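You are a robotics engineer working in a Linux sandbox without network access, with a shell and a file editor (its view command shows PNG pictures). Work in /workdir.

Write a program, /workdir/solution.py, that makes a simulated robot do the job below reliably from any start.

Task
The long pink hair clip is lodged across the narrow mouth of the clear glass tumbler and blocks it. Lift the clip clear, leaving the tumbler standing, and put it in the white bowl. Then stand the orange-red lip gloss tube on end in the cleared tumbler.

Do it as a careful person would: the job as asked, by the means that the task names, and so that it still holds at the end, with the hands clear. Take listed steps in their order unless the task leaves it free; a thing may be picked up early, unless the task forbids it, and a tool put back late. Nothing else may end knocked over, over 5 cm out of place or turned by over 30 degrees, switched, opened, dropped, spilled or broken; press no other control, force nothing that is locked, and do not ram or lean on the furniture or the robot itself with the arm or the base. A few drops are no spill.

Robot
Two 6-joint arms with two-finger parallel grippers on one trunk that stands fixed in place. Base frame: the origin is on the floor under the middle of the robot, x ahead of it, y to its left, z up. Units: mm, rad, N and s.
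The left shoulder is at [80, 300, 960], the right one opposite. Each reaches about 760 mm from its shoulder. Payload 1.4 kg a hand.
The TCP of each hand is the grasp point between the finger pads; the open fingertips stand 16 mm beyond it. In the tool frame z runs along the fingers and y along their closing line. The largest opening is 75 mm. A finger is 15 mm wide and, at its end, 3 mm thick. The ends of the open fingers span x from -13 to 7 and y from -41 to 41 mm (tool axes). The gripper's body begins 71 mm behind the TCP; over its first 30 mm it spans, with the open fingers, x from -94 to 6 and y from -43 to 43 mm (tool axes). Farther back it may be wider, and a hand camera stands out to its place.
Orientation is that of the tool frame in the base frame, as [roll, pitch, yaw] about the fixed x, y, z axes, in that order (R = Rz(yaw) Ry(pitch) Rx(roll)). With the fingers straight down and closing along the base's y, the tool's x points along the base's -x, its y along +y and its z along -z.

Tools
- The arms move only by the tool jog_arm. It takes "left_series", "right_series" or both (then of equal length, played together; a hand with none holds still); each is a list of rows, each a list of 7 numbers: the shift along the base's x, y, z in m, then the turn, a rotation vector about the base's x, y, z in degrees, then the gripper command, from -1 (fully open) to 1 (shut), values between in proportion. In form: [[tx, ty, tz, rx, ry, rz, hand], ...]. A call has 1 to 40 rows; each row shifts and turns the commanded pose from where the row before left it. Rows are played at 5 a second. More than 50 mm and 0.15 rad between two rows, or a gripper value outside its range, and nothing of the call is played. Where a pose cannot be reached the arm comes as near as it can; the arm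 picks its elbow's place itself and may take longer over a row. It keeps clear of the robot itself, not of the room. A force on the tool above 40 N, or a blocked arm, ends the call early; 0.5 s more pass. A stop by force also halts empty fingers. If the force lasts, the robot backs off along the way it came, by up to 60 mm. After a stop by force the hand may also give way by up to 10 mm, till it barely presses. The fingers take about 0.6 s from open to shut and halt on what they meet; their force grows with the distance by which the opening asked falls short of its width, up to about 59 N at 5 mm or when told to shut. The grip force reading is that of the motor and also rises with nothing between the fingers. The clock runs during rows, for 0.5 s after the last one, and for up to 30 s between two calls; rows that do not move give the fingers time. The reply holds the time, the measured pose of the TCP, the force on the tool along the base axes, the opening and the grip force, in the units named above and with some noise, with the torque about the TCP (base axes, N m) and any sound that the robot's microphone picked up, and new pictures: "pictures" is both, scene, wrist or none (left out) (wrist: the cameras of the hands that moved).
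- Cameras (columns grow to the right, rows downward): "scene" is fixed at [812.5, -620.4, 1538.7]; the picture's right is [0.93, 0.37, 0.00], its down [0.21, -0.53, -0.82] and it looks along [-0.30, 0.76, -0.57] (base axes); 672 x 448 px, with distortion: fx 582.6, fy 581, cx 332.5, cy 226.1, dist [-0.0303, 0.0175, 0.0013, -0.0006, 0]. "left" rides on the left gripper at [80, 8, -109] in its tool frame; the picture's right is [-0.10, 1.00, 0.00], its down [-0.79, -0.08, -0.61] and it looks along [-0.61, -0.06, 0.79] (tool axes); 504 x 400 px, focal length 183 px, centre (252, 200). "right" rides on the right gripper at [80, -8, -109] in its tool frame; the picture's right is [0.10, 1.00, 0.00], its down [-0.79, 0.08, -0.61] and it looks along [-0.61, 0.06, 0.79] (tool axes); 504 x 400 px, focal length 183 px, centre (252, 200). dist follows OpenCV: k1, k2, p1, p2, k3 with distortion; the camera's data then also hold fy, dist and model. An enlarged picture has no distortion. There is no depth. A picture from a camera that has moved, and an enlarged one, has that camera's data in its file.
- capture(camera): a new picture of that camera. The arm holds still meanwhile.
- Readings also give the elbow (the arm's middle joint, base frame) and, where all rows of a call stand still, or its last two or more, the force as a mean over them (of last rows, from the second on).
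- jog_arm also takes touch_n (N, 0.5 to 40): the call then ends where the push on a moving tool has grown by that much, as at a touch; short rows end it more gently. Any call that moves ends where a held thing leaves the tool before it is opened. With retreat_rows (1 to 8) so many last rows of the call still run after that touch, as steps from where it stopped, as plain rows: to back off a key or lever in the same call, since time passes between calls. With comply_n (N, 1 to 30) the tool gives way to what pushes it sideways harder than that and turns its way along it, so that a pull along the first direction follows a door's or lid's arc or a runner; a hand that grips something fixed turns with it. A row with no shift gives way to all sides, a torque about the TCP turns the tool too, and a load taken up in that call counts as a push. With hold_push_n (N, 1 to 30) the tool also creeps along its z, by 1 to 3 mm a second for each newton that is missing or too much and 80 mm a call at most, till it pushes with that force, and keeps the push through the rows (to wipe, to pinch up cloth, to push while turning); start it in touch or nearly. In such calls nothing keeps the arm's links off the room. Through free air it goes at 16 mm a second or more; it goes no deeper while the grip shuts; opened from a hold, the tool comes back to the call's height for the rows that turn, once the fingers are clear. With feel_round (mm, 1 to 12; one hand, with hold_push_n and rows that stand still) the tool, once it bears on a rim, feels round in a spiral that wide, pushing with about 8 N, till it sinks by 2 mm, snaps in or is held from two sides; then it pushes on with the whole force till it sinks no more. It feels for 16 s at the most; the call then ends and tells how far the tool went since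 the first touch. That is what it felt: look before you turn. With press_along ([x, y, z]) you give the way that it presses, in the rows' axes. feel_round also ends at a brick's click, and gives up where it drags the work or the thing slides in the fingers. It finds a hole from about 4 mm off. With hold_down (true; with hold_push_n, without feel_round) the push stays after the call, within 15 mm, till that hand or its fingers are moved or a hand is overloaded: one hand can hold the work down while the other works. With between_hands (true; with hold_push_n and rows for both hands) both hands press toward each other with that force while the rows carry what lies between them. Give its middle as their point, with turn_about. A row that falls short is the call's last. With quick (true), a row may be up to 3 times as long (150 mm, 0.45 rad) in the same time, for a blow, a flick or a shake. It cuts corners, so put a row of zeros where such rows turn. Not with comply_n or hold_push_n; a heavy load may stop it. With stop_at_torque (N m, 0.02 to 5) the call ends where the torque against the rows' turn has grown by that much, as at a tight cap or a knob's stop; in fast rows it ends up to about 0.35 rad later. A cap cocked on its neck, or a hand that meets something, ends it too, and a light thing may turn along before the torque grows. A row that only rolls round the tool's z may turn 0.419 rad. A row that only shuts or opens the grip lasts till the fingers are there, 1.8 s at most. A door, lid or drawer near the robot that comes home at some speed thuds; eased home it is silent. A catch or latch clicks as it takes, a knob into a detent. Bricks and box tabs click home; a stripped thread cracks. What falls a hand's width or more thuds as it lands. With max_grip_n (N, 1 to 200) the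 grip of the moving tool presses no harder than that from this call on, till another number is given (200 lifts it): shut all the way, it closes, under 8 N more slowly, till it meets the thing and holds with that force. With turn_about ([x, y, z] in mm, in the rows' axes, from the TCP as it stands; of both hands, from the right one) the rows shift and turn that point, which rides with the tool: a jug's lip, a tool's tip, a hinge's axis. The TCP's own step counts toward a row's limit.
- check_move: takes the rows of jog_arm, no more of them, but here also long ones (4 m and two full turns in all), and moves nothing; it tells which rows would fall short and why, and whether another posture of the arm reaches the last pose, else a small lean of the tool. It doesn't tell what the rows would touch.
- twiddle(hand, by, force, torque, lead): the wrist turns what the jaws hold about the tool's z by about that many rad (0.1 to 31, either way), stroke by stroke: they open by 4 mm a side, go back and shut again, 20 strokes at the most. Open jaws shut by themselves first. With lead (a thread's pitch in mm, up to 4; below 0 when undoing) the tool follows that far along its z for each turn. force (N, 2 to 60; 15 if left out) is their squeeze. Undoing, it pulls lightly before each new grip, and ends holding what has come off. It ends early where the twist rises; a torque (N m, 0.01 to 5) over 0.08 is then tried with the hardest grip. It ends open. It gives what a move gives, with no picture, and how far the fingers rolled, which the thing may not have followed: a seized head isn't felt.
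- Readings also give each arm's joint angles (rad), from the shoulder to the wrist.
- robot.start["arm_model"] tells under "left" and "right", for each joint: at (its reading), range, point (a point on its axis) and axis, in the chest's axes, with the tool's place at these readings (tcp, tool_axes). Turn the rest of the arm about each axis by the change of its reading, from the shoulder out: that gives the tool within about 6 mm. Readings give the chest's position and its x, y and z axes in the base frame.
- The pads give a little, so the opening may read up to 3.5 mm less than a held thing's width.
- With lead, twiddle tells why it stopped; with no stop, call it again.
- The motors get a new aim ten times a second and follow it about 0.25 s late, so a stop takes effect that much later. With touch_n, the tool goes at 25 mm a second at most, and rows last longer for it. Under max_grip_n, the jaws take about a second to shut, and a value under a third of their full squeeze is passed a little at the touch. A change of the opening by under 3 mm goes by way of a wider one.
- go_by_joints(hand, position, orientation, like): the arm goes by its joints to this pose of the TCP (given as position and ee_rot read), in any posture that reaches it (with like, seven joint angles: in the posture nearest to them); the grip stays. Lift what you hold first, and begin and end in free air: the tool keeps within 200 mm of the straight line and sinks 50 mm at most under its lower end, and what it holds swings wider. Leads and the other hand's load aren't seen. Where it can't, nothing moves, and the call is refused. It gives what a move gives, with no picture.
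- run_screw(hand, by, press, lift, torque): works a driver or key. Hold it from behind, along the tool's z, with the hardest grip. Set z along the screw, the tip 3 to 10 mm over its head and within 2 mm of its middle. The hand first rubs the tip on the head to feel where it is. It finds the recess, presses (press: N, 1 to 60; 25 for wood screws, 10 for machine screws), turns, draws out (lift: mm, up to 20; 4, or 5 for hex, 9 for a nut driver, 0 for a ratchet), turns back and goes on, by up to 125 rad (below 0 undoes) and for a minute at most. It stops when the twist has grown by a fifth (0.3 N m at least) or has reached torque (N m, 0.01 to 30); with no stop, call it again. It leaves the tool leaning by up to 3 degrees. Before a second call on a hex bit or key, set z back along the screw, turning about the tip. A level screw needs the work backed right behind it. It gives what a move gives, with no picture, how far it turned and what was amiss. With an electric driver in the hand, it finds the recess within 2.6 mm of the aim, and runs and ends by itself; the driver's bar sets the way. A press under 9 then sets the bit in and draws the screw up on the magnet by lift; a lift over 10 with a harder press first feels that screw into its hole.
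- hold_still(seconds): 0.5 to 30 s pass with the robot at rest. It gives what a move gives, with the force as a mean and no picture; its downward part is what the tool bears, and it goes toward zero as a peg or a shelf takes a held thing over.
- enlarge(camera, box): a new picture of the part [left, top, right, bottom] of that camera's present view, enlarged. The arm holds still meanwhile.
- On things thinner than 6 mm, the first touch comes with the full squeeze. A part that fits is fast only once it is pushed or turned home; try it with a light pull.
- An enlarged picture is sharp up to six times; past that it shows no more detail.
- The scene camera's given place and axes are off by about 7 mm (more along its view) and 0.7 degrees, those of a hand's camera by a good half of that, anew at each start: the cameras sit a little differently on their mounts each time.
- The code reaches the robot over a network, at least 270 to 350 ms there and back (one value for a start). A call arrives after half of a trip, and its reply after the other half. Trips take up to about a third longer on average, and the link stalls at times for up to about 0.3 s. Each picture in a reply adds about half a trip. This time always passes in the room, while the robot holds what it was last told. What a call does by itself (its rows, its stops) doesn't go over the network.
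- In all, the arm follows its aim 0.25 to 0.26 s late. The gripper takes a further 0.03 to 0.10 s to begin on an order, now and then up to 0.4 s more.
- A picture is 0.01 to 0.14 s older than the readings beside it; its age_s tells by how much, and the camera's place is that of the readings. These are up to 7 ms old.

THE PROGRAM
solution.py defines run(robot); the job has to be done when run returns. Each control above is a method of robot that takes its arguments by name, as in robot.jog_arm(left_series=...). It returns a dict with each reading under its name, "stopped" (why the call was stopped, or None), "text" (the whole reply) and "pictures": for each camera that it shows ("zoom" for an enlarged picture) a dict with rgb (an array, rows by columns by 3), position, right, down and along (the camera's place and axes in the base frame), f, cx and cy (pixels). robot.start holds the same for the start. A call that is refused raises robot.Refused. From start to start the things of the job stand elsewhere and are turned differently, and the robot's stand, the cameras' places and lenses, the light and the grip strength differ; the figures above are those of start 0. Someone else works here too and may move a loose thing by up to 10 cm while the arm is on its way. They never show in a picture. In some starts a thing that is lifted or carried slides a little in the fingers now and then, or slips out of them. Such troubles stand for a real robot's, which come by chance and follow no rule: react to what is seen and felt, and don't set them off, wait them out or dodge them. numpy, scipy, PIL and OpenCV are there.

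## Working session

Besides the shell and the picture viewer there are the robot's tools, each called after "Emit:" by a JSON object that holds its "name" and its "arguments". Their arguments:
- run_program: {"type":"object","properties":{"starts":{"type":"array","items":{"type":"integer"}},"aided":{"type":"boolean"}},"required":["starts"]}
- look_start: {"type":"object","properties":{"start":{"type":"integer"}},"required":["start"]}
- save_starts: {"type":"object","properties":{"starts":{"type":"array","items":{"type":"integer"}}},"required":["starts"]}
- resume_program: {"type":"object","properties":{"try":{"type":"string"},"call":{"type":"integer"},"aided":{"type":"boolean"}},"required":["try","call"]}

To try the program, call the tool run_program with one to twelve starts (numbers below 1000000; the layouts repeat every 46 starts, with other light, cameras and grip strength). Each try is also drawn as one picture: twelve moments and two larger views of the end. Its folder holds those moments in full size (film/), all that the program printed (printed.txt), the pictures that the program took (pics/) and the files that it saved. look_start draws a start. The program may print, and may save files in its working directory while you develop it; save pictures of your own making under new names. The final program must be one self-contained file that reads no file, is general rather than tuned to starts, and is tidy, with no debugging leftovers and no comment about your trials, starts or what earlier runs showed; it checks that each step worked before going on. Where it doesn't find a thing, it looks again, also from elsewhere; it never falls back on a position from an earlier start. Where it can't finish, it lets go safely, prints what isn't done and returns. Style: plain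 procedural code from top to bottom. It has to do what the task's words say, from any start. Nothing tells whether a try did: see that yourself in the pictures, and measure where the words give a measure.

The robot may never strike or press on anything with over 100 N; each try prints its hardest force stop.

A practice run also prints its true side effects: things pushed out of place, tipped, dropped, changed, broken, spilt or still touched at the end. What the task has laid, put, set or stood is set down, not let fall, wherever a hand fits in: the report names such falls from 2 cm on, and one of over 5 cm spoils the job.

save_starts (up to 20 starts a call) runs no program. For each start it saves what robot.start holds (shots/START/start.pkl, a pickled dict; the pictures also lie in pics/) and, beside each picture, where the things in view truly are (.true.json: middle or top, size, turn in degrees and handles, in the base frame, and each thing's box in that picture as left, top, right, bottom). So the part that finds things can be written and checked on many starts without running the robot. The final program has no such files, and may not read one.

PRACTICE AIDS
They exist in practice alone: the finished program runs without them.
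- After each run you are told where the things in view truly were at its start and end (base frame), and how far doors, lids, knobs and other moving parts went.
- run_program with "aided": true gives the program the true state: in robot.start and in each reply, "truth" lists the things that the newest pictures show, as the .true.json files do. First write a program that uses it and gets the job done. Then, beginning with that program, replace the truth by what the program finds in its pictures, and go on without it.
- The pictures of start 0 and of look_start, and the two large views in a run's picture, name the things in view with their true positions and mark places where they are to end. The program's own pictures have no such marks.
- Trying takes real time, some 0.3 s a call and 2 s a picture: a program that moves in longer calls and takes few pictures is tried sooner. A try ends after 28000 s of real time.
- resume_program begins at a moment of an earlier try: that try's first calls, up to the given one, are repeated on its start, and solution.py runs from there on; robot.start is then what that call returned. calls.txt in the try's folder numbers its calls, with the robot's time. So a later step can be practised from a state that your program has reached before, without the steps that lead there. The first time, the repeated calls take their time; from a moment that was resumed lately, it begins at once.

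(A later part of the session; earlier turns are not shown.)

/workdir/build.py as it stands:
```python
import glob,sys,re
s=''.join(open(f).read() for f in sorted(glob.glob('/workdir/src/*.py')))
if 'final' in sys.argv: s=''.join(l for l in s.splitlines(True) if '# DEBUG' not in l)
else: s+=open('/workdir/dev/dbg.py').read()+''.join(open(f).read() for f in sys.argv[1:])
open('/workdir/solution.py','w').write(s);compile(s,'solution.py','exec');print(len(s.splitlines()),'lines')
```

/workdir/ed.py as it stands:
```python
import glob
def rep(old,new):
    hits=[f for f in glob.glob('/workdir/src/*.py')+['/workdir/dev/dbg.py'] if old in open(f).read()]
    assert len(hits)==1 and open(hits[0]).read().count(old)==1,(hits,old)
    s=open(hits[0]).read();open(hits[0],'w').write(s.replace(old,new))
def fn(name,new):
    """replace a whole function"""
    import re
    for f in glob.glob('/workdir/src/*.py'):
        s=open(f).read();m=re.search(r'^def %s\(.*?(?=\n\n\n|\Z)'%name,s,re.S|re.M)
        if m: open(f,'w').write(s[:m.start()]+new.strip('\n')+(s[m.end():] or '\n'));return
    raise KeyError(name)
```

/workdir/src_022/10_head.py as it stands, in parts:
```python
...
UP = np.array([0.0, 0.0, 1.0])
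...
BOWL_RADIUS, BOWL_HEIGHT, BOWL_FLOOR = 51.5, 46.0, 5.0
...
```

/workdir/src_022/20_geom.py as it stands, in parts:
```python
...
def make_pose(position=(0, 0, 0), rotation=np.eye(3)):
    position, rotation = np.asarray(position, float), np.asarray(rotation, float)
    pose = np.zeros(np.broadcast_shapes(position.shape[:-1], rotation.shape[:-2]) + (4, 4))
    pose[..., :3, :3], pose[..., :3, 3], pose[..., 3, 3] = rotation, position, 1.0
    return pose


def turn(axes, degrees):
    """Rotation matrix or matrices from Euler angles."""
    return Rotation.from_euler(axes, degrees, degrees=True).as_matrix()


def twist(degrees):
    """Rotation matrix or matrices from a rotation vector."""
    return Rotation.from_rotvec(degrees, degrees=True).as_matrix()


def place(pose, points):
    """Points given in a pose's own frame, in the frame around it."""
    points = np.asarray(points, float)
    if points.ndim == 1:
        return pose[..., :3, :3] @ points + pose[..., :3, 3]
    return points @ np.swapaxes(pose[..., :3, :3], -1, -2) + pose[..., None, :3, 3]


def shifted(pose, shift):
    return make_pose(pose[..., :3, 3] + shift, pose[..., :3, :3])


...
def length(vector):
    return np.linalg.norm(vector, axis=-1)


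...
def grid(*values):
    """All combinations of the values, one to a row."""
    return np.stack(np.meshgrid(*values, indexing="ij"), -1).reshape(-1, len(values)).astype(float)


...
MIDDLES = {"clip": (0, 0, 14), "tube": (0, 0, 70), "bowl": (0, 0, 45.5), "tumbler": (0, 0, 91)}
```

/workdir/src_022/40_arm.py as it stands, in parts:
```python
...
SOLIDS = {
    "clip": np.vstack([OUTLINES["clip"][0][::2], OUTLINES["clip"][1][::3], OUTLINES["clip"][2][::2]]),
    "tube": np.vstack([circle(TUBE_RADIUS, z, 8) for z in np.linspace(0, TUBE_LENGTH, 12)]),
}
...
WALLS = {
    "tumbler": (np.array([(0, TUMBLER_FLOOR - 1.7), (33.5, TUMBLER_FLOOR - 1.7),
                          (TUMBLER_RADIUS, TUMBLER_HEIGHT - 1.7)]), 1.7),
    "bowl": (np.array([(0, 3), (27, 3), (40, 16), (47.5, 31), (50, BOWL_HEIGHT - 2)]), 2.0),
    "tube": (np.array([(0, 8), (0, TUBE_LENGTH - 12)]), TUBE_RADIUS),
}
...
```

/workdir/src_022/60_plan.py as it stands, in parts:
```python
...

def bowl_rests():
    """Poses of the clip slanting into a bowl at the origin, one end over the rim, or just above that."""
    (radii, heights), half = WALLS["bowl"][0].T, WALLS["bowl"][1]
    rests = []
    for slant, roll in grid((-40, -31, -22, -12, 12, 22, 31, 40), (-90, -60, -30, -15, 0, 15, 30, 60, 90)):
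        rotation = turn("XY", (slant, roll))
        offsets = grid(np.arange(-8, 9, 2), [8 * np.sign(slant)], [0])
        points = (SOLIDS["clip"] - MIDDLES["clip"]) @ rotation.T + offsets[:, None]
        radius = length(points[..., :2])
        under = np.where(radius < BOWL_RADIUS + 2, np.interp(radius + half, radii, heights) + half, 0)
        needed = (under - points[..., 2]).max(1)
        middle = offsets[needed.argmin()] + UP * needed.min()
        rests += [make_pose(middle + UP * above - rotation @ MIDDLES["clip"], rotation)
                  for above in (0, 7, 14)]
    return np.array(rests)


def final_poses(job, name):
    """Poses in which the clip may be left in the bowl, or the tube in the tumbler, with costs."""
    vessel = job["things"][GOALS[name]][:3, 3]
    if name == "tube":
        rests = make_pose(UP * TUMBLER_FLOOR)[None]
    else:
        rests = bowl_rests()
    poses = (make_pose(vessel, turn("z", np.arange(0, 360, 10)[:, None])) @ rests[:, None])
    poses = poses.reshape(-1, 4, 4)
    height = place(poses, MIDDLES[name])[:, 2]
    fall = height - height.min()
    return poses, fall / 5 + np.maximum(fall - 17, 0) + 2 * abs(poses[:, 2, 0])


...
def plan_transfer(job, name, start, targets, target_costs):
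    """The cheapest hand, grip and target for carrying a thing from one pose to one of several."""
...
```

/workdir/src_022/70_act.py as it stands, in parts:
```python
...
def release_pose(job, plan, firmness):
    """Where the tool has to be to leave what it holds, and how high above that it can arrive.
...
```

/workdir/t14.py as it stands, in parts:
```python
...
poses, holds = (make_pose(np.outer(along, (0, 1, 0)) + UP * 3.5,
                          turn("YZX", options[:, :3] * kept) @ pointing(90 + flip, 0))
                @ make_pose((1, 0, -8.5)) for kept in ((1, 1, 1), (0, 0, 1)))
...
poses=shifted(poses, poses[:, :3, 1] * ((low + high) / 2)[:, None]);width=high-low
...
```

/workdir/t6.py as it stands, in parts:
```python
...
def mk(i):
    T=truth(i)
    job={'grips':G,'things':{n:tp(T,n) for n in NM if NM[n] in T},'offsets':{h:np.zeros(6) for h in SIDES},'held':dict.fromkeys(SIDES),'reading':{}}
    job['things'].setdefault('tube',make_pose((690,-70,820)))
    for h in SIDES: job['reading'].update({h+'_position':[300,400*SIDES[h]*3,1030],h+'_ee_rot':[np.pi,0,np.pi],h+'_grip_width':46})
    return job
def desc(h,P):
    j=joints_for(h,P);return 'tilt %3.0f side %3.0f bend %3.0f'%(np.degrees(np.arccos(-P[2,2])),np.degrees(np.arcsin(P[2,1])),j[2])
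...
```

```bash
cd /workdir && cat t1.py | head -20; cat > t17.py <<'E'
from t6 import *
rng=np.random.default_rng(0)
for i in map(int,sys.argv[1:]):
  for far in (-12,0,16):
    job=mk(i);name='clip'
    for n in job['things']: job['things'][n]=shifted(job['things'][n],(far,0,0))
    t0=time.time();st=job['things'][name];F=final_poses(job,name);p=plan_transfer(job,name,st,*F)
    if not np.isfinite(p['cost']): print(i,far,'none');continue
    g=p['pose'];b=job['things']['bowl'];off=lambda T:length((place(T,MIDDLES[name])-job['things']['bowl'][:3,3])[:2])
    s='%d %+d %s %.1f %s sk%.0f %s | %s %s h%.0f o%.0f %.0fs'%(i,far,p['hand'][0],p['cost'],g[:3,3].round(),np.degrees(np.arcsin(g[1,1])),desc(p['hand'],st@g),desc(p['hand'],p['target']@p['hold']),np.degrees(np.arcsin(p['target'][2,:2])).round(),place(p['target'],MIDDLES[name])[2]-820,off(p['target']),time.time()-t0)
    job['things'].pop(name);res=[];job['reading'][p['hand']+'_grip_width']=21
    for k in range(14):
        ih=np.linalg.inv(p['hold']);ih=make_pose(rng.normal(0,(3,.5,3)),twist(rng.normal(0,(2,5,2))))@ih@make_pose(rotation=turn('y',rng.normal(0,7)))
        job['held'][p['hand']]=(name,ih);job['things']['bowl']=shifted(b,rng.normal(0,(5,5,1)));q=dict(p,vessel='bowl')
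        T,h=release_pose(job,q,2)
        res.append((np.nan,np.nan) if T is None else (place(q['target'],MIDDLES[name])[2]-820,off(q['target'])))
    res=np.array(res);print(' '.join(s.split()).replace('tilt ','t').replace('side ','s').replace('bend ','b'),'INF',np.isnan(res[:,0]).sum(),'max',np.nanmax(res,0).round())
E
python3 build.py final; python3 t17.py 43 44 13 16 15 4 38 2>&1 | cut -c1-200
```

```text
from ana import *
from vlib import *
import time
NM={'clip':'banana hair clip','tube':'lip gloss tube','bowl':'mixing dish','tumbler':'tumbler'}
def tp(T,name):
    t=T[NM[name]];return make_pose([*t['centre'][:2],t['foot_top_z'][0]],turn('z',t['yaw']))
if __name__=='__main__':
  for s in (6,3,17,35):
    L,P=pics(f'runs/005_start{s}');T={t['name']:t for t in L[0][2]['truth']}
    for n,cam,c in P:
        names={1:['clip','tumbler'],2:['bowl'],3:['tube'],7:['tube'],11:['tube'],13:['bowl'],16:['clip'],18:['clip'],20:['clip','tumbler'],22:['clip']}.get(n,[])
        for name in names:
            t0=time.time();v=make_view(c);g=tp(T,name)
            pose,q=match(v,name,[g],25,(20,20,.1,.3,.3,20) if cam=='scene' else (15,15,10,4,4,10))
            d,w=difference(g,pose);print(s,n,cam,name,'q %.2f'%q,place(pose,MIDDLES[name])-place(g,MIDDLES[name]),w,'%.1fs'%(time.time()-t0))
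  mont('v/a.png',DBG['ims'][:36],9,0.44)
1794 lines
[51760, 49680] 1.890775442123413
[0 0s] release cost 6.81
[0 0s] release cost 9.10
[0 0s] release cost 6.32
[0 0s] release cost 5.68
[0 0s] release cost 6.77
[0 0s] release cost 9.09
[0 0s] release cost 6.55
[0 0s] release cost 6.17
[0 0s] release cost 8.93
[0 0s] release cost 5.98
[0 0s] release cost 7.38
[0 0s] release cost 8.21
[0 0s] release cost 7.99
[0 0s] release cost 6.38
43 -12 l 18.7 [ 0. 46. 8.] sk-0 t50 s0 b80 | t61 s50 b29 [50. 40.] h50 o11 2s INF 0 max [56. 11.]
[0 0s] release cost 9.48
[0 0s] release cost 7.06
[0 0s] release cost 5.94
[0 0s] release cost 8.83
[0 0s] release cost 6.90
[0 0s] release cost 8.09
[0 0s] release cost 6.38
[0 0s] release cost 6.96
[0 0s] release cost 6.73
[0 0s] release cost 6.71
[0 0s] release cost 9.41
[0 0s] release cost 9.29
[0 0s] release cost 10.72
[0 0s] release cost 9.78
43 +0 l 19.1 [ 0. 47. 7.] sk-0 t60 s0 b87 | t64 s59 b30 [59. 31.] h54 o10 1s INF 0 max [57. 11.]
[0 0s] release cost 13.84
[0 0s] release cost 9.76
[0 0s] release cost 13.29
[0 0s] release cost 9.73
[0 0s] release cost 10.47
[0 0s] release cost 7.28
[0 0s] release cost 6.90
[0 0s] release cost 13.10
[0 0s] release cost 7.70
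[0 0s] release cost inf
[0 0s] release cost 11.19
[0 0s] release cost 11.21
[0 0s] release cost inf
[0 0s] release cost 20.62
43 +16 l 23.9 [ 0. 46. 8.] sk-0 t50 s0 b71 | t67 s59 b19 [59. 31.] h54 o10 2s INF 2 max [62. 11.]
[0 0s] release cost 18.99
[0 0s] release cost 11.10
[0 0s] release cost 24.10
[0 0s] release cost 16.33
[0 0s] release cost 20.25
[0 0s] release cost 25.43
[0 0s] release cost 22.20
[0 0s] release cost 24.96
[0 0s] release cost 25.61
[0 0s] release cost inf
[0 0s] release cost inf
[0 0s] release cost 19.11
[0 0s] release cost 21.80
[0 0s] release cost 21.97
44 -12 l 18.1 [ 1. -11. 16.] sk-0 t38 s30 b39 | t71 s23 b25 [ 23. -40.] h62 o11 1s INF 2 max [68. 11.]
[0 0s] release cost 5.52
[0 0s] release cost 6.05
[0 0s] release cost 4.02
[0 0s] release cost 5.87
[0 0s] release cost 4.28
[0 0s] release cost 5.00
[0 0s] release cost 3.10
[0 0s] release cost 5.53
[0 0s] release cost 5.32
[0 0s] release cost 3.64
[0 0s] release cost 7.51
[0 0s] release cost 6.93
[0 0s] release cost 5.08
[0 0s] release cost 4.05
44 +0 l 19.1 [-4. 40. 4.] sk24 t80 s-22 b59 | t59 s0 b35 [ 0. 31.] h56 o8 2s INF 0 max [58.  8.]
[0 0s] release cost 7.00
[0 0s] release cost 6.24
[0 0s] release cost 3.33
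[0 0s] release cost 9.48
[0 0s] release cost 4.46
[0 0s] release cost 2.51
[0 0s] release cost 2.87
[0 0s] release cost 6.80
[0 0s] release cost 8.85
[0 0s] release cost 2.70
[0 0s] release cost 8.00
[0 0s] release cost 1.94
[0 0s] release cost 5.62
[0 0s] release cost 7.23
44 +16 l 21.7 [-4. 47. 4.] sk24 t80 s-22 b51 | t59 s0 b28 [ 0. 31.] h56 o8 2s INF 0 max [60. 11.]
[0 0s] release cost 10.90
[0 0s] release cost 3.19
[0 0s] release cost 8.30
[0 0s] release cost 8.12
[0 0s] release cost 6.31
[0 0s] release cost 7.45
[0 0s] release cost 7.10
[0 0s] release cost 9.45
[0 0s] release cost 7.75
[0 0s] release cost 5.54
[0 0s] release cost 8.87
[0 0s] release cost 14.17
[0 0s] release cost 9.06
[0 0s] release cost 7.71
13 -12 l 15.5 [ -2. -11. 17.] sk7 t53 s-37 b33 | t57 s0 b25 [ 0. 22.] h50 o8 1s INF 0 max [61. 11.]
[0 0s] release cost 15.51
[0 0s] release cost 12.06
[0 0s] release cost 14.25
[0 0s] release cost 10.70
[0 0s] release cost 15.89
[0 0s] release cost 12.02
[0 0s] release cost 7.98
[0 0s] release cost 10.62
[0 0s] release cost 16.23
[0 0s] release cost 6.59
[0 0s] release cost 10.75
[0 0s] release cost 7.51
[0 0s] release cost 7.44
[0 0s] release cost 11.90
13 +0 l 20.8 [-2. -0. 20.] sk0 t55 s-45 b37 | t64 s28 b25 [-28. 22.] h54 o10 2s INF 0 max [62. 11.]
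[0 0s] release cost 8.78
[0 0s] release cost 11.33
[0 0s] release cost 10.65
[0 0s] release cost 9.23
[0 0s] release cost 23.56
[0 0s] release cost 5.67
[0 0s] release cost 9.34
[0 0s] release cost 9.11
[0 0s] release cost 15.56
[0 0s] release cost 9.99
[0 0s] release cost 11.40
[0 0s] release cost 9.75
[0 0s] release cost 9.62
[0 0s] release cost 9.41
13 +16 l 27.6 [ -2. -22. 19.] sk-0 t45 s45 b30 | t71 s42 b34 [ 42. -40.] h54 o11 1s INF 0 max [69. 11.]
[0 0s] release cost 13.71
[0 0s] release cost 8.55
[0 0s] release cost 7.78
[0 0s] release cost 6.19
[0 0s] release cost 13.45
[0 0s] release cost 6.32
[0 0s] release cost 6.15
[0 0s] release cost 3.72
[0 0s] release cost 5.84
[0 0s] release cost 13.61
[0 0s] release cost 6.75
[0 0s] release cost 6.38
[0 0s] release cost 11.24
[0 0s] release cost 9.33
16 -12 l 27.7 [10. 0. 21.] sk0 t63 s60 b33 | t63 s25 b29 [-25. 31.] h57 o8 1s INF 0 max [61. 11.]
[0 0s] release cost 23.62
[0 0s] release cost 10.11
[0 0s] release cost 9.41
[0 0s] release cost 9.31
[0 0s] release cost 11.49
[0 0s] release cost 7.84
[0 0s] release cost 8.93
[0 0s] release cost 12.52
[0 0s] release cost 10.01
[0 0s] release cost 8.17
[0 0s] release cost 12.70
[0 0s] release cost 10.38
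[0 0s] release cost 26.29
[0 0s] release cost 14.51
16 +0 l 31.1 [10. 0. 21.] sk0 t63 s60 b23 | t63 s-25 b25 [25. 31.] h57 o11 1s INF 0 max [68. 11.]
16 16 none
[0 0s] release cost 6.61
[0 0s] release cost 5.30
[0 0s] release cost 8.16
[0 0s] release cost 5.94
[0 0s] release cost 4.00
[0 0s] release cost 5.94
[0 0s] release cost 15.22
[0 0s] release cost 2.53
[0 0s] release cost 3.25
[0 0s] release cost 6.38
[0 0s] release cost 5.73
[0 0s] release cost 5.93
[0 0s] release cost 14.94
[0 0s] release cost 14.54
15 -12 l 11.0 [-0. 11. 12.] sk-0 t75 s0 b69 | t63 s0 b35 [ 0. 12.] h51 o8 2s INF 0 max [60. 11.]
[0 0s] release cost 7.59
[0 0s] release cost 17.04
[0 0s] release cost 8.18
[0 0s] release cost 6.73
[0 0s] release cost 6.94
[0 0s] release cost 9.42
[0 0s] release cost 11.54
[0 0s] release cost 5.92
[0 0s] release cost 7.71
[0 0s] release cost 15.15
[0 0s] release cost 9.30
[0 0s] release cost 12.12
[0 0s] release cost 5.80
[0 0s] release cost 7.17
15 +0 l 11.8 [-0. 11. 12.] sk-0 t75 s0 b65 | t63 s0 b25 [ 0. 12.] h51 o8 1s INF 0 max [60. 11.]
[0 0s] release cost 12.99
[0 0s] release cost 12.30
[0 0s] release cost 9.97
[0 0s] release cost 12.89
[0 0s] release cost 9.61
[0 0s] release cost 13.23
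[0 0s] release cost 15.70
[0 0s] release cost 11.38
[0 0s] release cost 6.90
[0 0s] release cost 7.28
[0 0s] release cost 13.85
[0 0s] release cost 11.30
[0 0s] release cost 12.39
[0 0s] release cost 9.59
15 +16 l 16.3 [-0. 22. 12.] sk-0 t75 s0 b58 | t63 s0 b22 [ 0. 12.] h51 o8 1s INF 0 max [60. 11.]
[0 0s] release cost 2.95
[0 0s] release cost 7.17
[0 0s] release cost 6.07
[0 0s] release cost 2.82
[0 0s] release cost 9.40
[0 0s] release cost 6.94
[0 0s] release cost 6.36
[0 0s] release cost 5.00
[0 0s] release cost 6.74
[0 0s] release cost 6.78
[0 0s] release cost 2.93
[0 0s] release cost 5.31
[0 0s] release cost 10.66
[0 0s] release cost 7.69
4 -12 l 11.2 [ 0. -11. 12.] sk0 t75 s0 b76 | t63 s0 b39 [ 0. -12.] h51 o8 1s INF 0 max [59. 11.]
[0 0s] release cost 9.86
[0 0s] release cost 11.48
[0 0s] release cost 8.86
[0 0s] release cost 5.84
[0 0s] release cost 6.60
[0 0s] release cost 3.05
[0 0s] release cost 8.74
[0 0s] release cost 4.45
[0 0s] release cost 6.40
[0 0s] release cost 7.54
[0 0s] release cost 10.67
[0 0s] release cost 11.67
[0 0s] release cost 14.91
[0 0s] release cost 6.80
4 +0 l 11.4 [ 0. -11. 12.] sk0 t75 s0 b73 | t63 s0 b30 [ 0. -12.] h51 o8 1s INF 0 max [59. 11.]
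[0 0s] release cost 8.16
[0 0s] release cost 9.96
[0 0s] release cost 12.32
[0 0s] release cost 9.89
[0 0s] release cost 12.26
[0 0s] release cost 9.37
[0 0s] release cost 5.99
[0 0s] release cost 10.88
[0 0s] release cost 9.19
[0 0s] release cost 7.54
[0 0s] release cost 14.71
[0 0s] release cost 12.68
[0 0s] release cost 3.89
[0 0s] release cost 6.19
4 +16 l 14.5 [ 0. -22. 12.] sk0 t75 s0 b68 | t63 s0 b26 [ 0. -12.] h51 o8 2s INF 0 max [61. 11.]
[0 0s] release cost 6.64
[0 0s] release cost 22.10
[0 0s] release cost 7.45
[0 0s] release cost 23.92
[0 0s] release cost 15.13
[0 0s] release cost 8.07
[0 0s] release cost 8.32
[0 0s] release cost 13.34
[0 0s] release cost 8.07
[0 0s] release cost 10.60
[0 0s] release cost 4.26
[0 0s] release cost 7.67
[0 0s] release cost 9.50
[0 0s] release cost 7.14
38 -12 l 8.1 [ 1. -0. 9.] sk-0 t17 s-7 b58 | t62 s-23 b26 [-23. -40.] h55 o10 2s INF 0 max [69. 11.]
[0 0s] release cost 13.01
[0 0s] release cost 10.77
[0 0s] release cost 7.88
[0 0s] release cost 11.83
[0 0s] release cost 7.51
[0 0s] release cost 14.65
[0 0s] release cost 8.84
[0 0s] release cost 14.93
[0 0s] release cost 8.34
[0 0s] release cost 9.31
[0 0s] release cost 12.80
[0 0s] release cost 17.51
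[0 0s] release cost 12.68
[0 0s] release cost 6.64
38 +0 l 10.6 [ 2. -0. 11.] sk-0 t38 s-15 b68 | t64 s-28 b24 [-28. -22.] h54 o10 2s INF 0 max [62. 11.]
[0 0s] release cost 20.02
[0 0s] release cost 17.28
[0 0s] release cost 14.75
[0 0s] release cost 9.77
[0 0s] release cost 18.84
[0 0s] release cost 18.35
[0 0s] release cost 18.74
[0 0s] release cost inf
[0 0s] release cost 16.35
[0 0s] release cost inf
[0 0s] release cost 15.33
[0 0s] release cost 18.57
[0 0s] release cost 13.13
[0 0s] release cost 21.03
38 +16 l 16.4 [ 1. -11. 10.] sk-0 t16 s-15 b57 | t71 s-42 b26 [-42. -40.] h61 o11 2s INF 2 max [61. 11.]
```

```bash
cd /workdir && cat vlib.py | head -20; cat > /tmp/e.py <<'E'
from ed import *
fn('bowl_rests','''def bowl_rests():
    """Poses of the clip slanting into a bowl at the origin, one end over the rim, or just above that."""
    (radii, heights), half = WALLS["bowl"][0].T, WALLS["bowl"][1]
    rests = []
    for slant, roll, outward in grid((-40, -31, -22, -12, 12, 22, 31, 40),
                                     (-90, -60, -30, -15, 0, 15, 30, 60, 90), (8, 15, 22)):
        rotation = turn("XY", (slant, roll))
        offsets = grid(np.arange(-8, 9, 2), [outward * np.sign(slant)], [0])
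        points = (SOLIDS["clip"] - MIDDLES["clip"]) @ rotation.T + offsets[:, None]
        radius = length(points[..., :2])
        under = np.where(radius < BOWL_RADIUS + 2, np.interp(radius + half, radii, heights) + half, 0)
        needed = (under - points[..., 2]).max(1)
        middle = offsets[needed.argmin()] + UP * needed.min()
        rests += [make_pose(middle + UP * above - rotation @ MIDDLES["clip"], rotation)
                  for above in (0, 7, 14, 21)]
    return np.array(rests)
''')
rep('''    height = place(poses, MIDDLES[name])[:, 2]
    fall = height - height.min()
    return poses, fall / 5 + np.maximum(fall - 17, 0) + 2 * abs(poses[:, 2, 0])
''','''    middles = place(poses, MIDDLES[name]) - vessel
    fall, off_centre = middles[:, 2] - middles[:, 2].min(), np.maximum(length(middles[:, :2]) - 11.5, 0)
    return poses, fall / 5 + np.maximum(fall - 17, 0) + 2 * abs(poses[:, 2, 0]) + off_centre / 2
''')
E
PYTHONPATH=. python3 /tmp/e.py; sed -i 's/^rng=/import builtins\n_p=builtins.print\nbuiltins.print=lambda *a,**k: None if "release cost" in " ".join(map(str,a)) else _p(*a,**k)\nrng=/' t17.py
python3 - <<'E'
from t6 import *
R=bowl_rests();m=place(R,MIDDLES['clip'])
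for r,x in zip(R[::4],m[::4]):
    if abs(r[2,0])<0.01: print(round(np.degrees(np.arcsin(r[2,1]))),x.round(),end='; ')
print(m[:,2].min())
E
python3 t17.py 43 44 13 16 15 4 38 2>&1 | cut -c1-200
```

```text
import glob
exec(''.join(open(f).read() for f in sorted(glob.glob('/workdir/src/*.py')))+open('/workdir/dev/dbg.py').read())
DBG['save']=False
np.set_printoptions(suppress=True,linewidth=200,precision=2)
[51760, 49680] 1.7092382907867432
-40 [-6. -8. 45.]; -40 [ -8. -15.  45.]; -40 [ -8. -22.  45.]; -31 [ 0. -8. 42.]; -31 [ -6. -15.  42.]; -31 [  0. -22.  46.]; -22 [ 0. -8. 43.]; -22 [ -8. -15.  47.]; -22 [  0. -22.  49.]; -12 [-2. -8. 51.]; -12 [ -8. -15.  53.]; -12 [ -6. -22.  54.]; 12 [-2.  8. 51.]; 12 [-8. 15. 53.]; 12 [-6. 22. 54.]; 22 [ 0.  8. 43.]; 22 [-8. 15. 47.]; 22 [ 0. 22. 49.]; 31 [ 0.  8. 42.]; 31 [-6. 15. 42.]; 31 [ 0. 22. 46.]; 40 [-6.  8. 45.]; 40 [-8. 15. 45.]; 40 [-8. 22. 45.]; 37.794646870972294
[51760, 49680] 2.0994598865509033
43 -12 l 18.9 [ 0. 46. 8.] sk-0 t50 s0 b80 | t67 s59 b38 [59. 31.] h38 o17 5s INF 0 max [55. 23.]
43 +0 l 19.0 [ 0. 47. 7.] sk-0 t60 s0 b87 | t64 s59 b36 [59. 31.] h38 o17 3s INF 0 max [57. 23.]
43 +16 l 20.2 [ 0. 47. 7.] sk-0 t60 s0 b82 | t64 s59 b23 [59. 31.] h38 o17 3s INF 0 max [55. 23.]
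44 -12 l 19.6 [ 1. -11. 16.] sk-0 t38 s30 b39 | t71 s23 b25 [ 23. -40.] h62 o11 3s INF 0 max [68. 17.]
44 +0 l 20.2 [-4. 40. 4.] sk24 t80 s-22 b59 | t59 s0 b35 [ 0. 31.] h56 o8 3s INF 0 max [58. 22.]
44 +16 l 22.3 [-4. 47. 4.] sk24 t80 s-22 b51 | t59 s0 b29 [ 0. 31.] h49 o8 5s INF 0 max [60. 22.]
13 -12 l 15.8 [ -2. -11. 17.] sk7 t53 s-37 b33 | t57 s0 b25 [ 0. 22.] h50 o8 3s INF 0 max [63. 11.]
13 +0 l 21.1 [-2. -0. 20.] sk0 t55 s-45 b37 | t64 s28 b25 [-28. 22.] h54 o10 3s INF 0 max [62. 11.]
13 +16 l 27.8 [ -2. -22. 19.] sk-0 t45 s45 b30 | t71 s42 b34 [ 42. -40.] h54 o11 3s INF 0 max [69. 11.]
16 -12 l 28.1 [10. 0. 20.] sk7 t62 s59 b33 | t64 s28 b30 [-28. 22.] h54 o10 5s INF 0 max [62. 11.]
16 +0 l 32.5 [10. 0. 21.] sk0 t63 s60 b23 | t63 s-25 b25 [25. 31.] h57 o11 1s INF 0 max [68. 11.]
16 16 none
15 -12 l 11.2 [-0. 11. 12.] sk-0 t75 s0 b69 | t63 s0 b35 [ 0. 12.] h51 o8 4s INF 0 max [59. 17.]
15 +0 l 12.0 [-0. 11. 12.] sk-0 t75 s0 b65 | t63 s0 b25 [ 0. 12.] h51 o8 4s INF 0 max [59. 22.]
15 +16 l 16.6 [-0. 22. 12.] sk-0 t75 s0 b58 | t63 s0 b22 [ 0. 12.] h51 o8 4s INF 0 max [60. 22.]
4 -12 l 11.4 [ 0. -11. 12.] sk0 t75 s0 b76 | t63 s0 b39 [ 0. -12.] h51 o8 4s INF 0 max [59. 17.]
4 +0 l 11.7 [ 0. -11. 12.] sk0 t75 s0 b73 | t63 s0 b30 [ 0. -12.] h51 o8 4s INF 0 max [55. 17.]
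4 +16 l 14.8 [ 0. -22. 12.] sk0 t75 s0 b68 | t63 s0 b26 [ 0. -12.] h51 o8 5s INF 0 max [60. 22.]
38 -12 l 8.3 [ 1. -0. 9.] sk-0 t17 s-7 b58 | t62 s-23 b26 [-23. -40.] h55 o10 4s INF 0 max [67. 17.]
38 +0 l 10.8 [ 2. -0. 11.] sk-0 t38 s-15 b68 | t64 s-28 b24 [-28. -22.] h54 o10 4s INF 0 max [62. 11.]
38 +16 l 17.9 [ 1. -11. 10.] sk-0 t16 s-15 b57 | t71 s-42 b26 [-42. -40.] h61 o11 7s INF 1 max [67. 11.]
```

```bash
cd /workdir && python3 build.py
```

```text
1885 lines
```

Emit:
{"name": "run_program", "arguments": {"starts": [43,44,89,90], "aided": true}}

```text
start 43: the program ran to its end; ended at 197 s after 117 calls; force stops 0; side effects: none; picture: runs/025_start43/film.png
truly, at the start (base frame, mm): banana hair clip middle [587.0, 196.0, 922.0], turned 39.0 degrees; mixing dish middle [783.0, 21.0, 843.0], turned -90.0 degrees; lip gloss tube middle [740.0, -70.0, 850.0], turned -180.0 degrees; tumbler middle [590.0, 192.0, 866.0], turned 39.0 degrees; banana hair clip clasp middle [592.0, 197.0, 932.0], turned to -0.0 degrees (shut 0.0, open 100.0); fitness watch middle [705.0, -225.0, 829.0], turned -120.0 degrees; charging puck middle [703.0, -228.0, 823.0], turned 180.0 degrees; shallow vanity drawer middle [704.0, -294.0, 687.0], slid to 0.0 (shut 0.0, open 330.0); end vanity drawer middle [703.0, 342.0, 687.0], slid to 0.0 (shut 0.0, open 330.0); watch cord middle [791.0, -284.0, 877.0]; lip gloss tube cap middle [740.0, -70.0, 890.0], turned -180.0 degrees; soap bar middle [795.0, -426.0, 834.0], turned -72.0 degrees; blush case lid middle [826.0, -285.0, 868.0], turned to -0.0 degrees (shut 0.0, open 110.0); blush case middle [826.0, -285.0, 853.0], turned -80.0 degrees; washcloth middle [142.0, -642.0, 825.0], its own corners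 [[290.0, -585.0, 823.0], [10.0, -560.0, 823.0], [8.0, -566.0, 829.0], [287.0, -590.0, 829.0]], 53% lying open; balm tin lid middle [828.0, -284.0, 838.0], turned -120.0 degrees
truly, at the end (base frame, mm): banana hair clip middle [777.0, 32.0, 856.0], turned -129.0 degrees; mixing dish middle [783.0, 20.0, 843.0], turned -92.0 degrees; lip gloss tube middle [598.0, 193.0, 862.0], turned -167.0 degrees; tumbler middle [592.0, 190.0, 866.0], turned 38.0 degrees; lip gloss tube cap middle [598.0, 193.0, 902.0], turned -167.0 degrees; fitness watch middle [705.0, -225.0, 829.0], turned -120.0 degrees; charging puck middle [703.0, -228.0, 823.0], turned 180.0 degrees; watch cord middle [791.0, -284.0, 877.0]; washcloth middle [142.0, -642.0, 825.0], its own corners [[290.0, -585.0, 823.0], [10.0, -560.0, 823.0], [8.0, -566.0, 829.0], [287.0, -590.0, 829.0]], 53% lying open
truly, parts that move: banana hair clip clasp turns from 0 (shut) to 100 (open) degrees: -0 at the start, -0 to -0 on the way, -0 at the end; shallow vanity drawer slides from 0 (shut) to 330 (open) mm: 0 at the start, 0 to 0 on the way, 0 at the end; end vanity drawer slides from 0 (shut) to 330 (open) mm: 0 at the start, 0 to 0 on the way, 0 at the end; blush case lid turns from 0 (shut) to 110 (open) degrees: -0 at the start, -0 to -0 on the way, -0 at the end
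The hair clip lies in the bowl and the lip gloss tube stands in the tumbler.

start 44: the program ran to its end; ended at 354 s after 219 calls; force stops 0; side effects: none; picture: runs/025_start44/film.png
truly, at the start (base frame, mm): banana hair clip middle [671.0, 225.0, 922.0], turned 12.0 degrees; mixing dish middle [744.0, 29.0, 843.0], turned -95.0 degrees; lip gloss tube middle [740.0, -70.0, 850.0], turned -180.0 degrees; tumbler middle [672.0, 220.0, 866.0], turned 12.0 degrees; banana hair clip clasp middle [676.0, 223.0, 932.0], turned to -0.0 degrees (shut 0.0, open 100.0); fitness watch middle [705.0, -225.0, 829.0], turned -120.0 degrees; shallow vanity drawer middle [704.0, -294.0, 687.0], slid to 0.0 (shut 0.0, open 330.0); end vanity drawer middle [703.0, 342.0, 687.0], slid to 0.0 (shut 0.0, open 330.0); watch cord middle [791.0, -284.0, 877.0]; lip gloss tube cap middle [740.0, -70.0, 890.0], turned -180.0 degrees; soap bar middle [795.0, -426.0, 834.0], turned -72.0 degrees; blush case lid middle [826.0, -285.0, 868.0], turned to -0.0 degrees (shut 0.0, open 110.0); blush case middle [826.0, -285.0, 853.0], turned -80.0 degrees; washcloth middle [142.0, -642.0, 825.0], its own corners [[290.0, -585.0, 823.0], [10.0, -560.0, 823.0], [8.0, -566.0, 829.0], [287.0, -590.0, 829.0]], 53% lying open; balm tin lid middle [828.0, -284.0, 838.0], turned -120.0 degrees; balm tin middle [828.0, -284.0, 830.0], turned -120.0 degrees
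truly, at the end (base frame, mm): banana hair clip middle [759.0, 14.0, 859.0], turned 29.0 degrees; mixing dish middle [744.0, 29.0, 843.0], turned -95.0 degrees; lip gloss tube middle [680.0, 218.0, 862.0], turned -160.0 degrees; tumbler middle [672.0, 220.0, 866.0], turned 12.0 degrees; lip gloss tube cap middle [680.0, 218.0, 902.0], turned -160.0 degrees; fitness watch middle [705.0, -225.0, 829.0], turned -120.0 degrees; charging puck middle [703.0, -228.0, 823.0], turned 180.0 degrees; watch cord middle [791.0, -284.0, 877.0]; washcloth middle [142.0, -642.0, 825.0], its own corners [[290.0, -585.0, 823.0], [10.0, -560.0, 823.0], [8.0, -566.0, 829.0], [287.0, -590.0, 829.0]], 53% lying open
truly, parts that move: banana hair clip clasp turns from 0 (shut) to 100 (open) degrees: -0 at the start, -0 to -0 on the way, -0 at the end; shallow vanity drawer slides from 0 (shut) to 330 (open) mm: 0 at the start, 0 to 0 on the way, 0 at the end; end vanity drawer slides from 0 (shut) to 330 (open) mm: 0 at the start, 0 to 0 on the way, 0 at the end; blush case lid turns from 0 (shut) to 110 (open) degrees: -0 at the start, -0 to -0 on the way, -0 at the end
Setting the tube down on the counter.
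The hair clip lies in the bowl and the lip gloss tube stands in the tumbler.

start 89: the program ran to its end; ended at 235 s after 139 calls; force stops 0; side effects: none; picture: runs/025_start89/film.png
truly, at the start (base frame, mm): banana hair clip middle [587.0, 196.0, 922.0], turned 39.0 degrees; mixing dish middle [783.0, 21.0, 843.0], turned -90.0 degrees; lip gloss tube middle [740.0, -70.0, 850.0], turned -180.0 degrees; tumbler middle [590.0, 192.0, 866.0], turned 39.0 degrees; banana hair clip clasp middle [592.0, 197.0, 932.0], turned to -0.0 degrees (shut 0.0, open 100.0); fitness watch middle [705.0, -225.0, 829.0], turned -120.0 degrees; charging puck middle [703.0, -228.0, 823.0], turned 180.0 degrees; shallow vanity drawer middle [704.0, -294.0, 687.0], slid to 0.0 (shut 0.0, open 330.0); end vanity drawer middle [703.0, 342.0, 687.0], slid to 0.0 (shut 0.0, open 330.0); watch cord middle [791.0, -284.0, 877.0]; dark hair ribbon middle [287.0, 655.0, 1053.0], its own corners [[266.0, 639.0, 927.0], [301.0, 641.0, 925.0], [304.0, 682.0, 938.0], [271.0, 668.0, 935.0]], 12% lying open; lip gloss tube cap middle [740.0, -70.0, 890.0], turned -180.0 degrees; soap bar middle [795.0, -426.0, 834.0], turned -72.0 degrees; blush case lid middle [826.0, -285.0, 868.0], turned to -0.0 degrees (shut 0.0, open 110.0); blush case middle [826.0, -285.0, 853.0], turned -80.0 degrees; balm tin lid middle [828.0, -284.0, 838.0], turned -120.0 degrees
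truly, at the end (base frame, mm): banana hair clip middle [777.0, 33.0, 856.0], turned -123.0 degrees; mixing dish middle [783.0, 21.0, 843.0], turned -91.0 degrees; lip gloss tube middle [598.0, 188.0, 862.0], turned -150.0 degrees; tumbler middle [593.0, 190.0, 866.0], turned 39.0 degrees; lip gloss tube cap middle [598.0, 188.0, 902.0], turned -150.0 degrees; dark hair ribbon middle [287.0, 655.0, 1053.0], its own corners [[266.0, 639.0, 927.0], [301.0, 641.0, 925.0], [304.0, 682.0, 938.0], [271.0, 668.0, 935.0]], 12% lying open; tiger hair ribbon middle [218.0, 645.0, 1094.0], its own corners [[181.0, 646.0, 1012.0], [243.0, 636.0, 1006.0], [246.0, 637.0, 1022.0], [190.0, 676.0, 1020.0]], 13% lying open; black hair ribbon middle [303.0, 539.0, 1326.0], its own corners [[267.0, 543.0, 1215.0], [310.0, 537.0, 1208.0], [333.0, 545.0, 1233.0], [285.0, 537.0, 1226.0]], 7% lying open; fitness watch middle [705.0, -225.0, 829.0], turned -120.0 degrees; floral hair ribbon middle [231.0, 537.0, 1316.0], its own corners [[189.0, 543.0, 1187.0], [253.0, 524.0, 1179.0], [274.0, 545.0, 1225.0], [203.0, 534.0, 1215.0]], 7% lying open; pillar candle middle [372.0, 706.0, 1171.0], turned -180.0 degrees; rose hair ribbon middle [153.0, 540.0, 1301.0], its own corners [[107.0, 545.0, 1154.0], [168.0, 534.0, 1144.0], [200.0, 558.0, 1205.0], [136.0, 537.0, 1188.0]], 7% lying open; watch cord middle [791.0, -284.0, 877.0]; toadstool figurine middle [488.0, 721.0, 1167.0], turned 0.0 degrees
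truly, parts that move: banana hair clip clasp turns from 0 (shut) to 100 (open) degrees: -0 at the start, -0 to -0 on the way, -0 at the end; shallow vanity drawer slides from 0 (shut) to 330 (open) mm: 0 at the start, 0 to 0 on the way, 0 at the end; end vanity drawer slides from 0 (shut) to 330 (open) mm: 0 at the start, 0 to 0 on the way, 0 at the end; blush case lid turns from 0 (shut) to 110 (open) degrees: -0 at the start, -0 to -0 on the way, -0 at the end
The tumbler is not seen where it stood; looking for it.
The hair clip lies in the bowl and the lip gloss tube stands in the tumbler.

start 90: the program ran to its end; ended at 149 s after 47 calls; force stops 0; side effects: hair clip was dropped, not set down; banana hair clip was let fall 9 cm into its place; picture: runs/025_start90/film.png
truly, at the start (base frame, mm): banana hair clip middle [671.0, 225.0, 922.0], turned 12.0 degrees; mixing dish middle [744.0, 29.0, 843.0], turned -95.0 degrees; lip gloss tube middle [740.0, -70.0, 850.0], turned -180.0 degrees; tumbler middle [672.0, 220.0, 866.0], turned 12.0 degrees; banana hair clip clasp middle [676.0, 223.0, 932.0], turned to -0.0 degrees (shut 0.0, open 100.0); fitness watch middle [705.0, -225.0, 829.0], turned -120.0 degrees; charging puck middle [703.0, -228.0, 823.0], turned 180.0 degrees; shallow vanity drawer middle [704.0, -294.0, 687.0], slid to 0.0 (shut 0.0, open 330.0); end vanity drawer middle [703.0, 342.0, 687.0], slid to 0.0 (shut 0.0, open 330.0); watch cord middle [791.0, -284.0, 877.0]; lip gloss tube cap middle [740.0, -70.0, 890.0], turned -180.0 degrees; dark hair ribbon middle [287.0, 655.0, 1053.0], its own corners [[266.0, 639.0, 927.0], [301.0, 641.0, 925.0], [304.0, 682.0, 938.0], [271.0, 668.0, 935.0]], 12%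 lying open; soap bar middle [795.0, -426.0, 834.0], turned -72.0 degrees; blush case lid middle [826.0, -285.0, 868.0], turned to -0.0 degrees (shut 0.0, open 110.0); blush case middle [826.0, -285.0, 853.0], turned -80.0 degrees; balm tin lid middle [828.0, -284.0, 838.0], turned -120.0 degrees
truly, at the end (base frame, mm): banana hair clip middle [685.0, 264.0, 831.0], turned -106.0 degrees; mixing dish middle [744.0, 29.0, 843.0], turned -95.0 degrees; lip gloss tube middle [740.0, -70.0, 850.0], turned -180.0 degrees; tumbler middle [656.0, 207.0, 866.0], turned -10.0 degrees; banana hair clip clasp middle [691.0, 272.0, 825.0], turned to -0.0 degrees (shut 0.0, open 100.0); tiger hair ribbon middle [218.0, 645.0, 1094.0], its own corners [[181.0, 646.0, 1012.0], [243.0, 636.0, 1006.0], [246.0, 637.0, 1022.0], [190.0, 676.0, 1020.0]], 13% lying open; black hair ribbon middle [303.0, 539.0, 1326.0], its own corners [[267.0, 543.0, 1215.0], [310.0, 537.0, 1208.0], [333.0, 545.0, 1233.0], [285.0, 537.0, 1226.0]], 7% lying open; fitness watch middle [705.0, -225.0, 829.0], turned -120.0 degrees; floral hair ribbon middle [231.0, 537.0, 1316.0], its own corners [[189.0, 543.0, 1187.0], [253.0, 524.0, 1179.0], [274.0, 545.0, 1225.0], [203.0, 534.0, 1215.0]], 7% lying open; cat figurine middle [422.0, 698.0, 1152.0], turned 0.0 degrees; pillar candle middle [372.0, 706.0, 1171.0], turned -180.0 degrees; pillar candle middle [324.0, 707.0, 1171.0], turned 180.0 degrees; rose hair ribbon middle [153.0, 540.0, 1301.0], its own corners [[107.0, 545.0, 1154.0], [168.0, 534.0, 1144.0], [200.0, 558.0, 1205.0], [136.0, 537.0, 1188.0]], 7% lying open; sheep figurine middle [565.0, 699.0, 1137.0], turned 0.0 degrees; toadstool figurine middle [488.0, 721.0, 1167.0], turned 0.0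 degrees; watch cord middle [791.0, -284.0, 877.0]
truly, parts that move: banana hair clip clasp turns from 0 (shut) to 100 (open) degrees: -0 at the start, -0 to -0 on the way, -0 at the end; shallow vanity drawer slides from 0 (shut) to 330 (open) mm: 0 at the start, 0 to 0 on the way, 0 at the end; end vanity drawer slides from 0 (shut) to 330 (open) mm: 0 at the start, 0 to 0 on the way, 0 at the end; blush case lid turns from 0 (shut) to 110 (open) degrees: -0 at the start, -0 to -0 on the way, -0 at the end
The fingers have no proper hold on the clip.
Stopping: neither hand can take the clip and reach the bowl with it.
Not done: the hair clip is not in the bowl.
Not done: the lip gloss tube does not stand in the tumbler.
```

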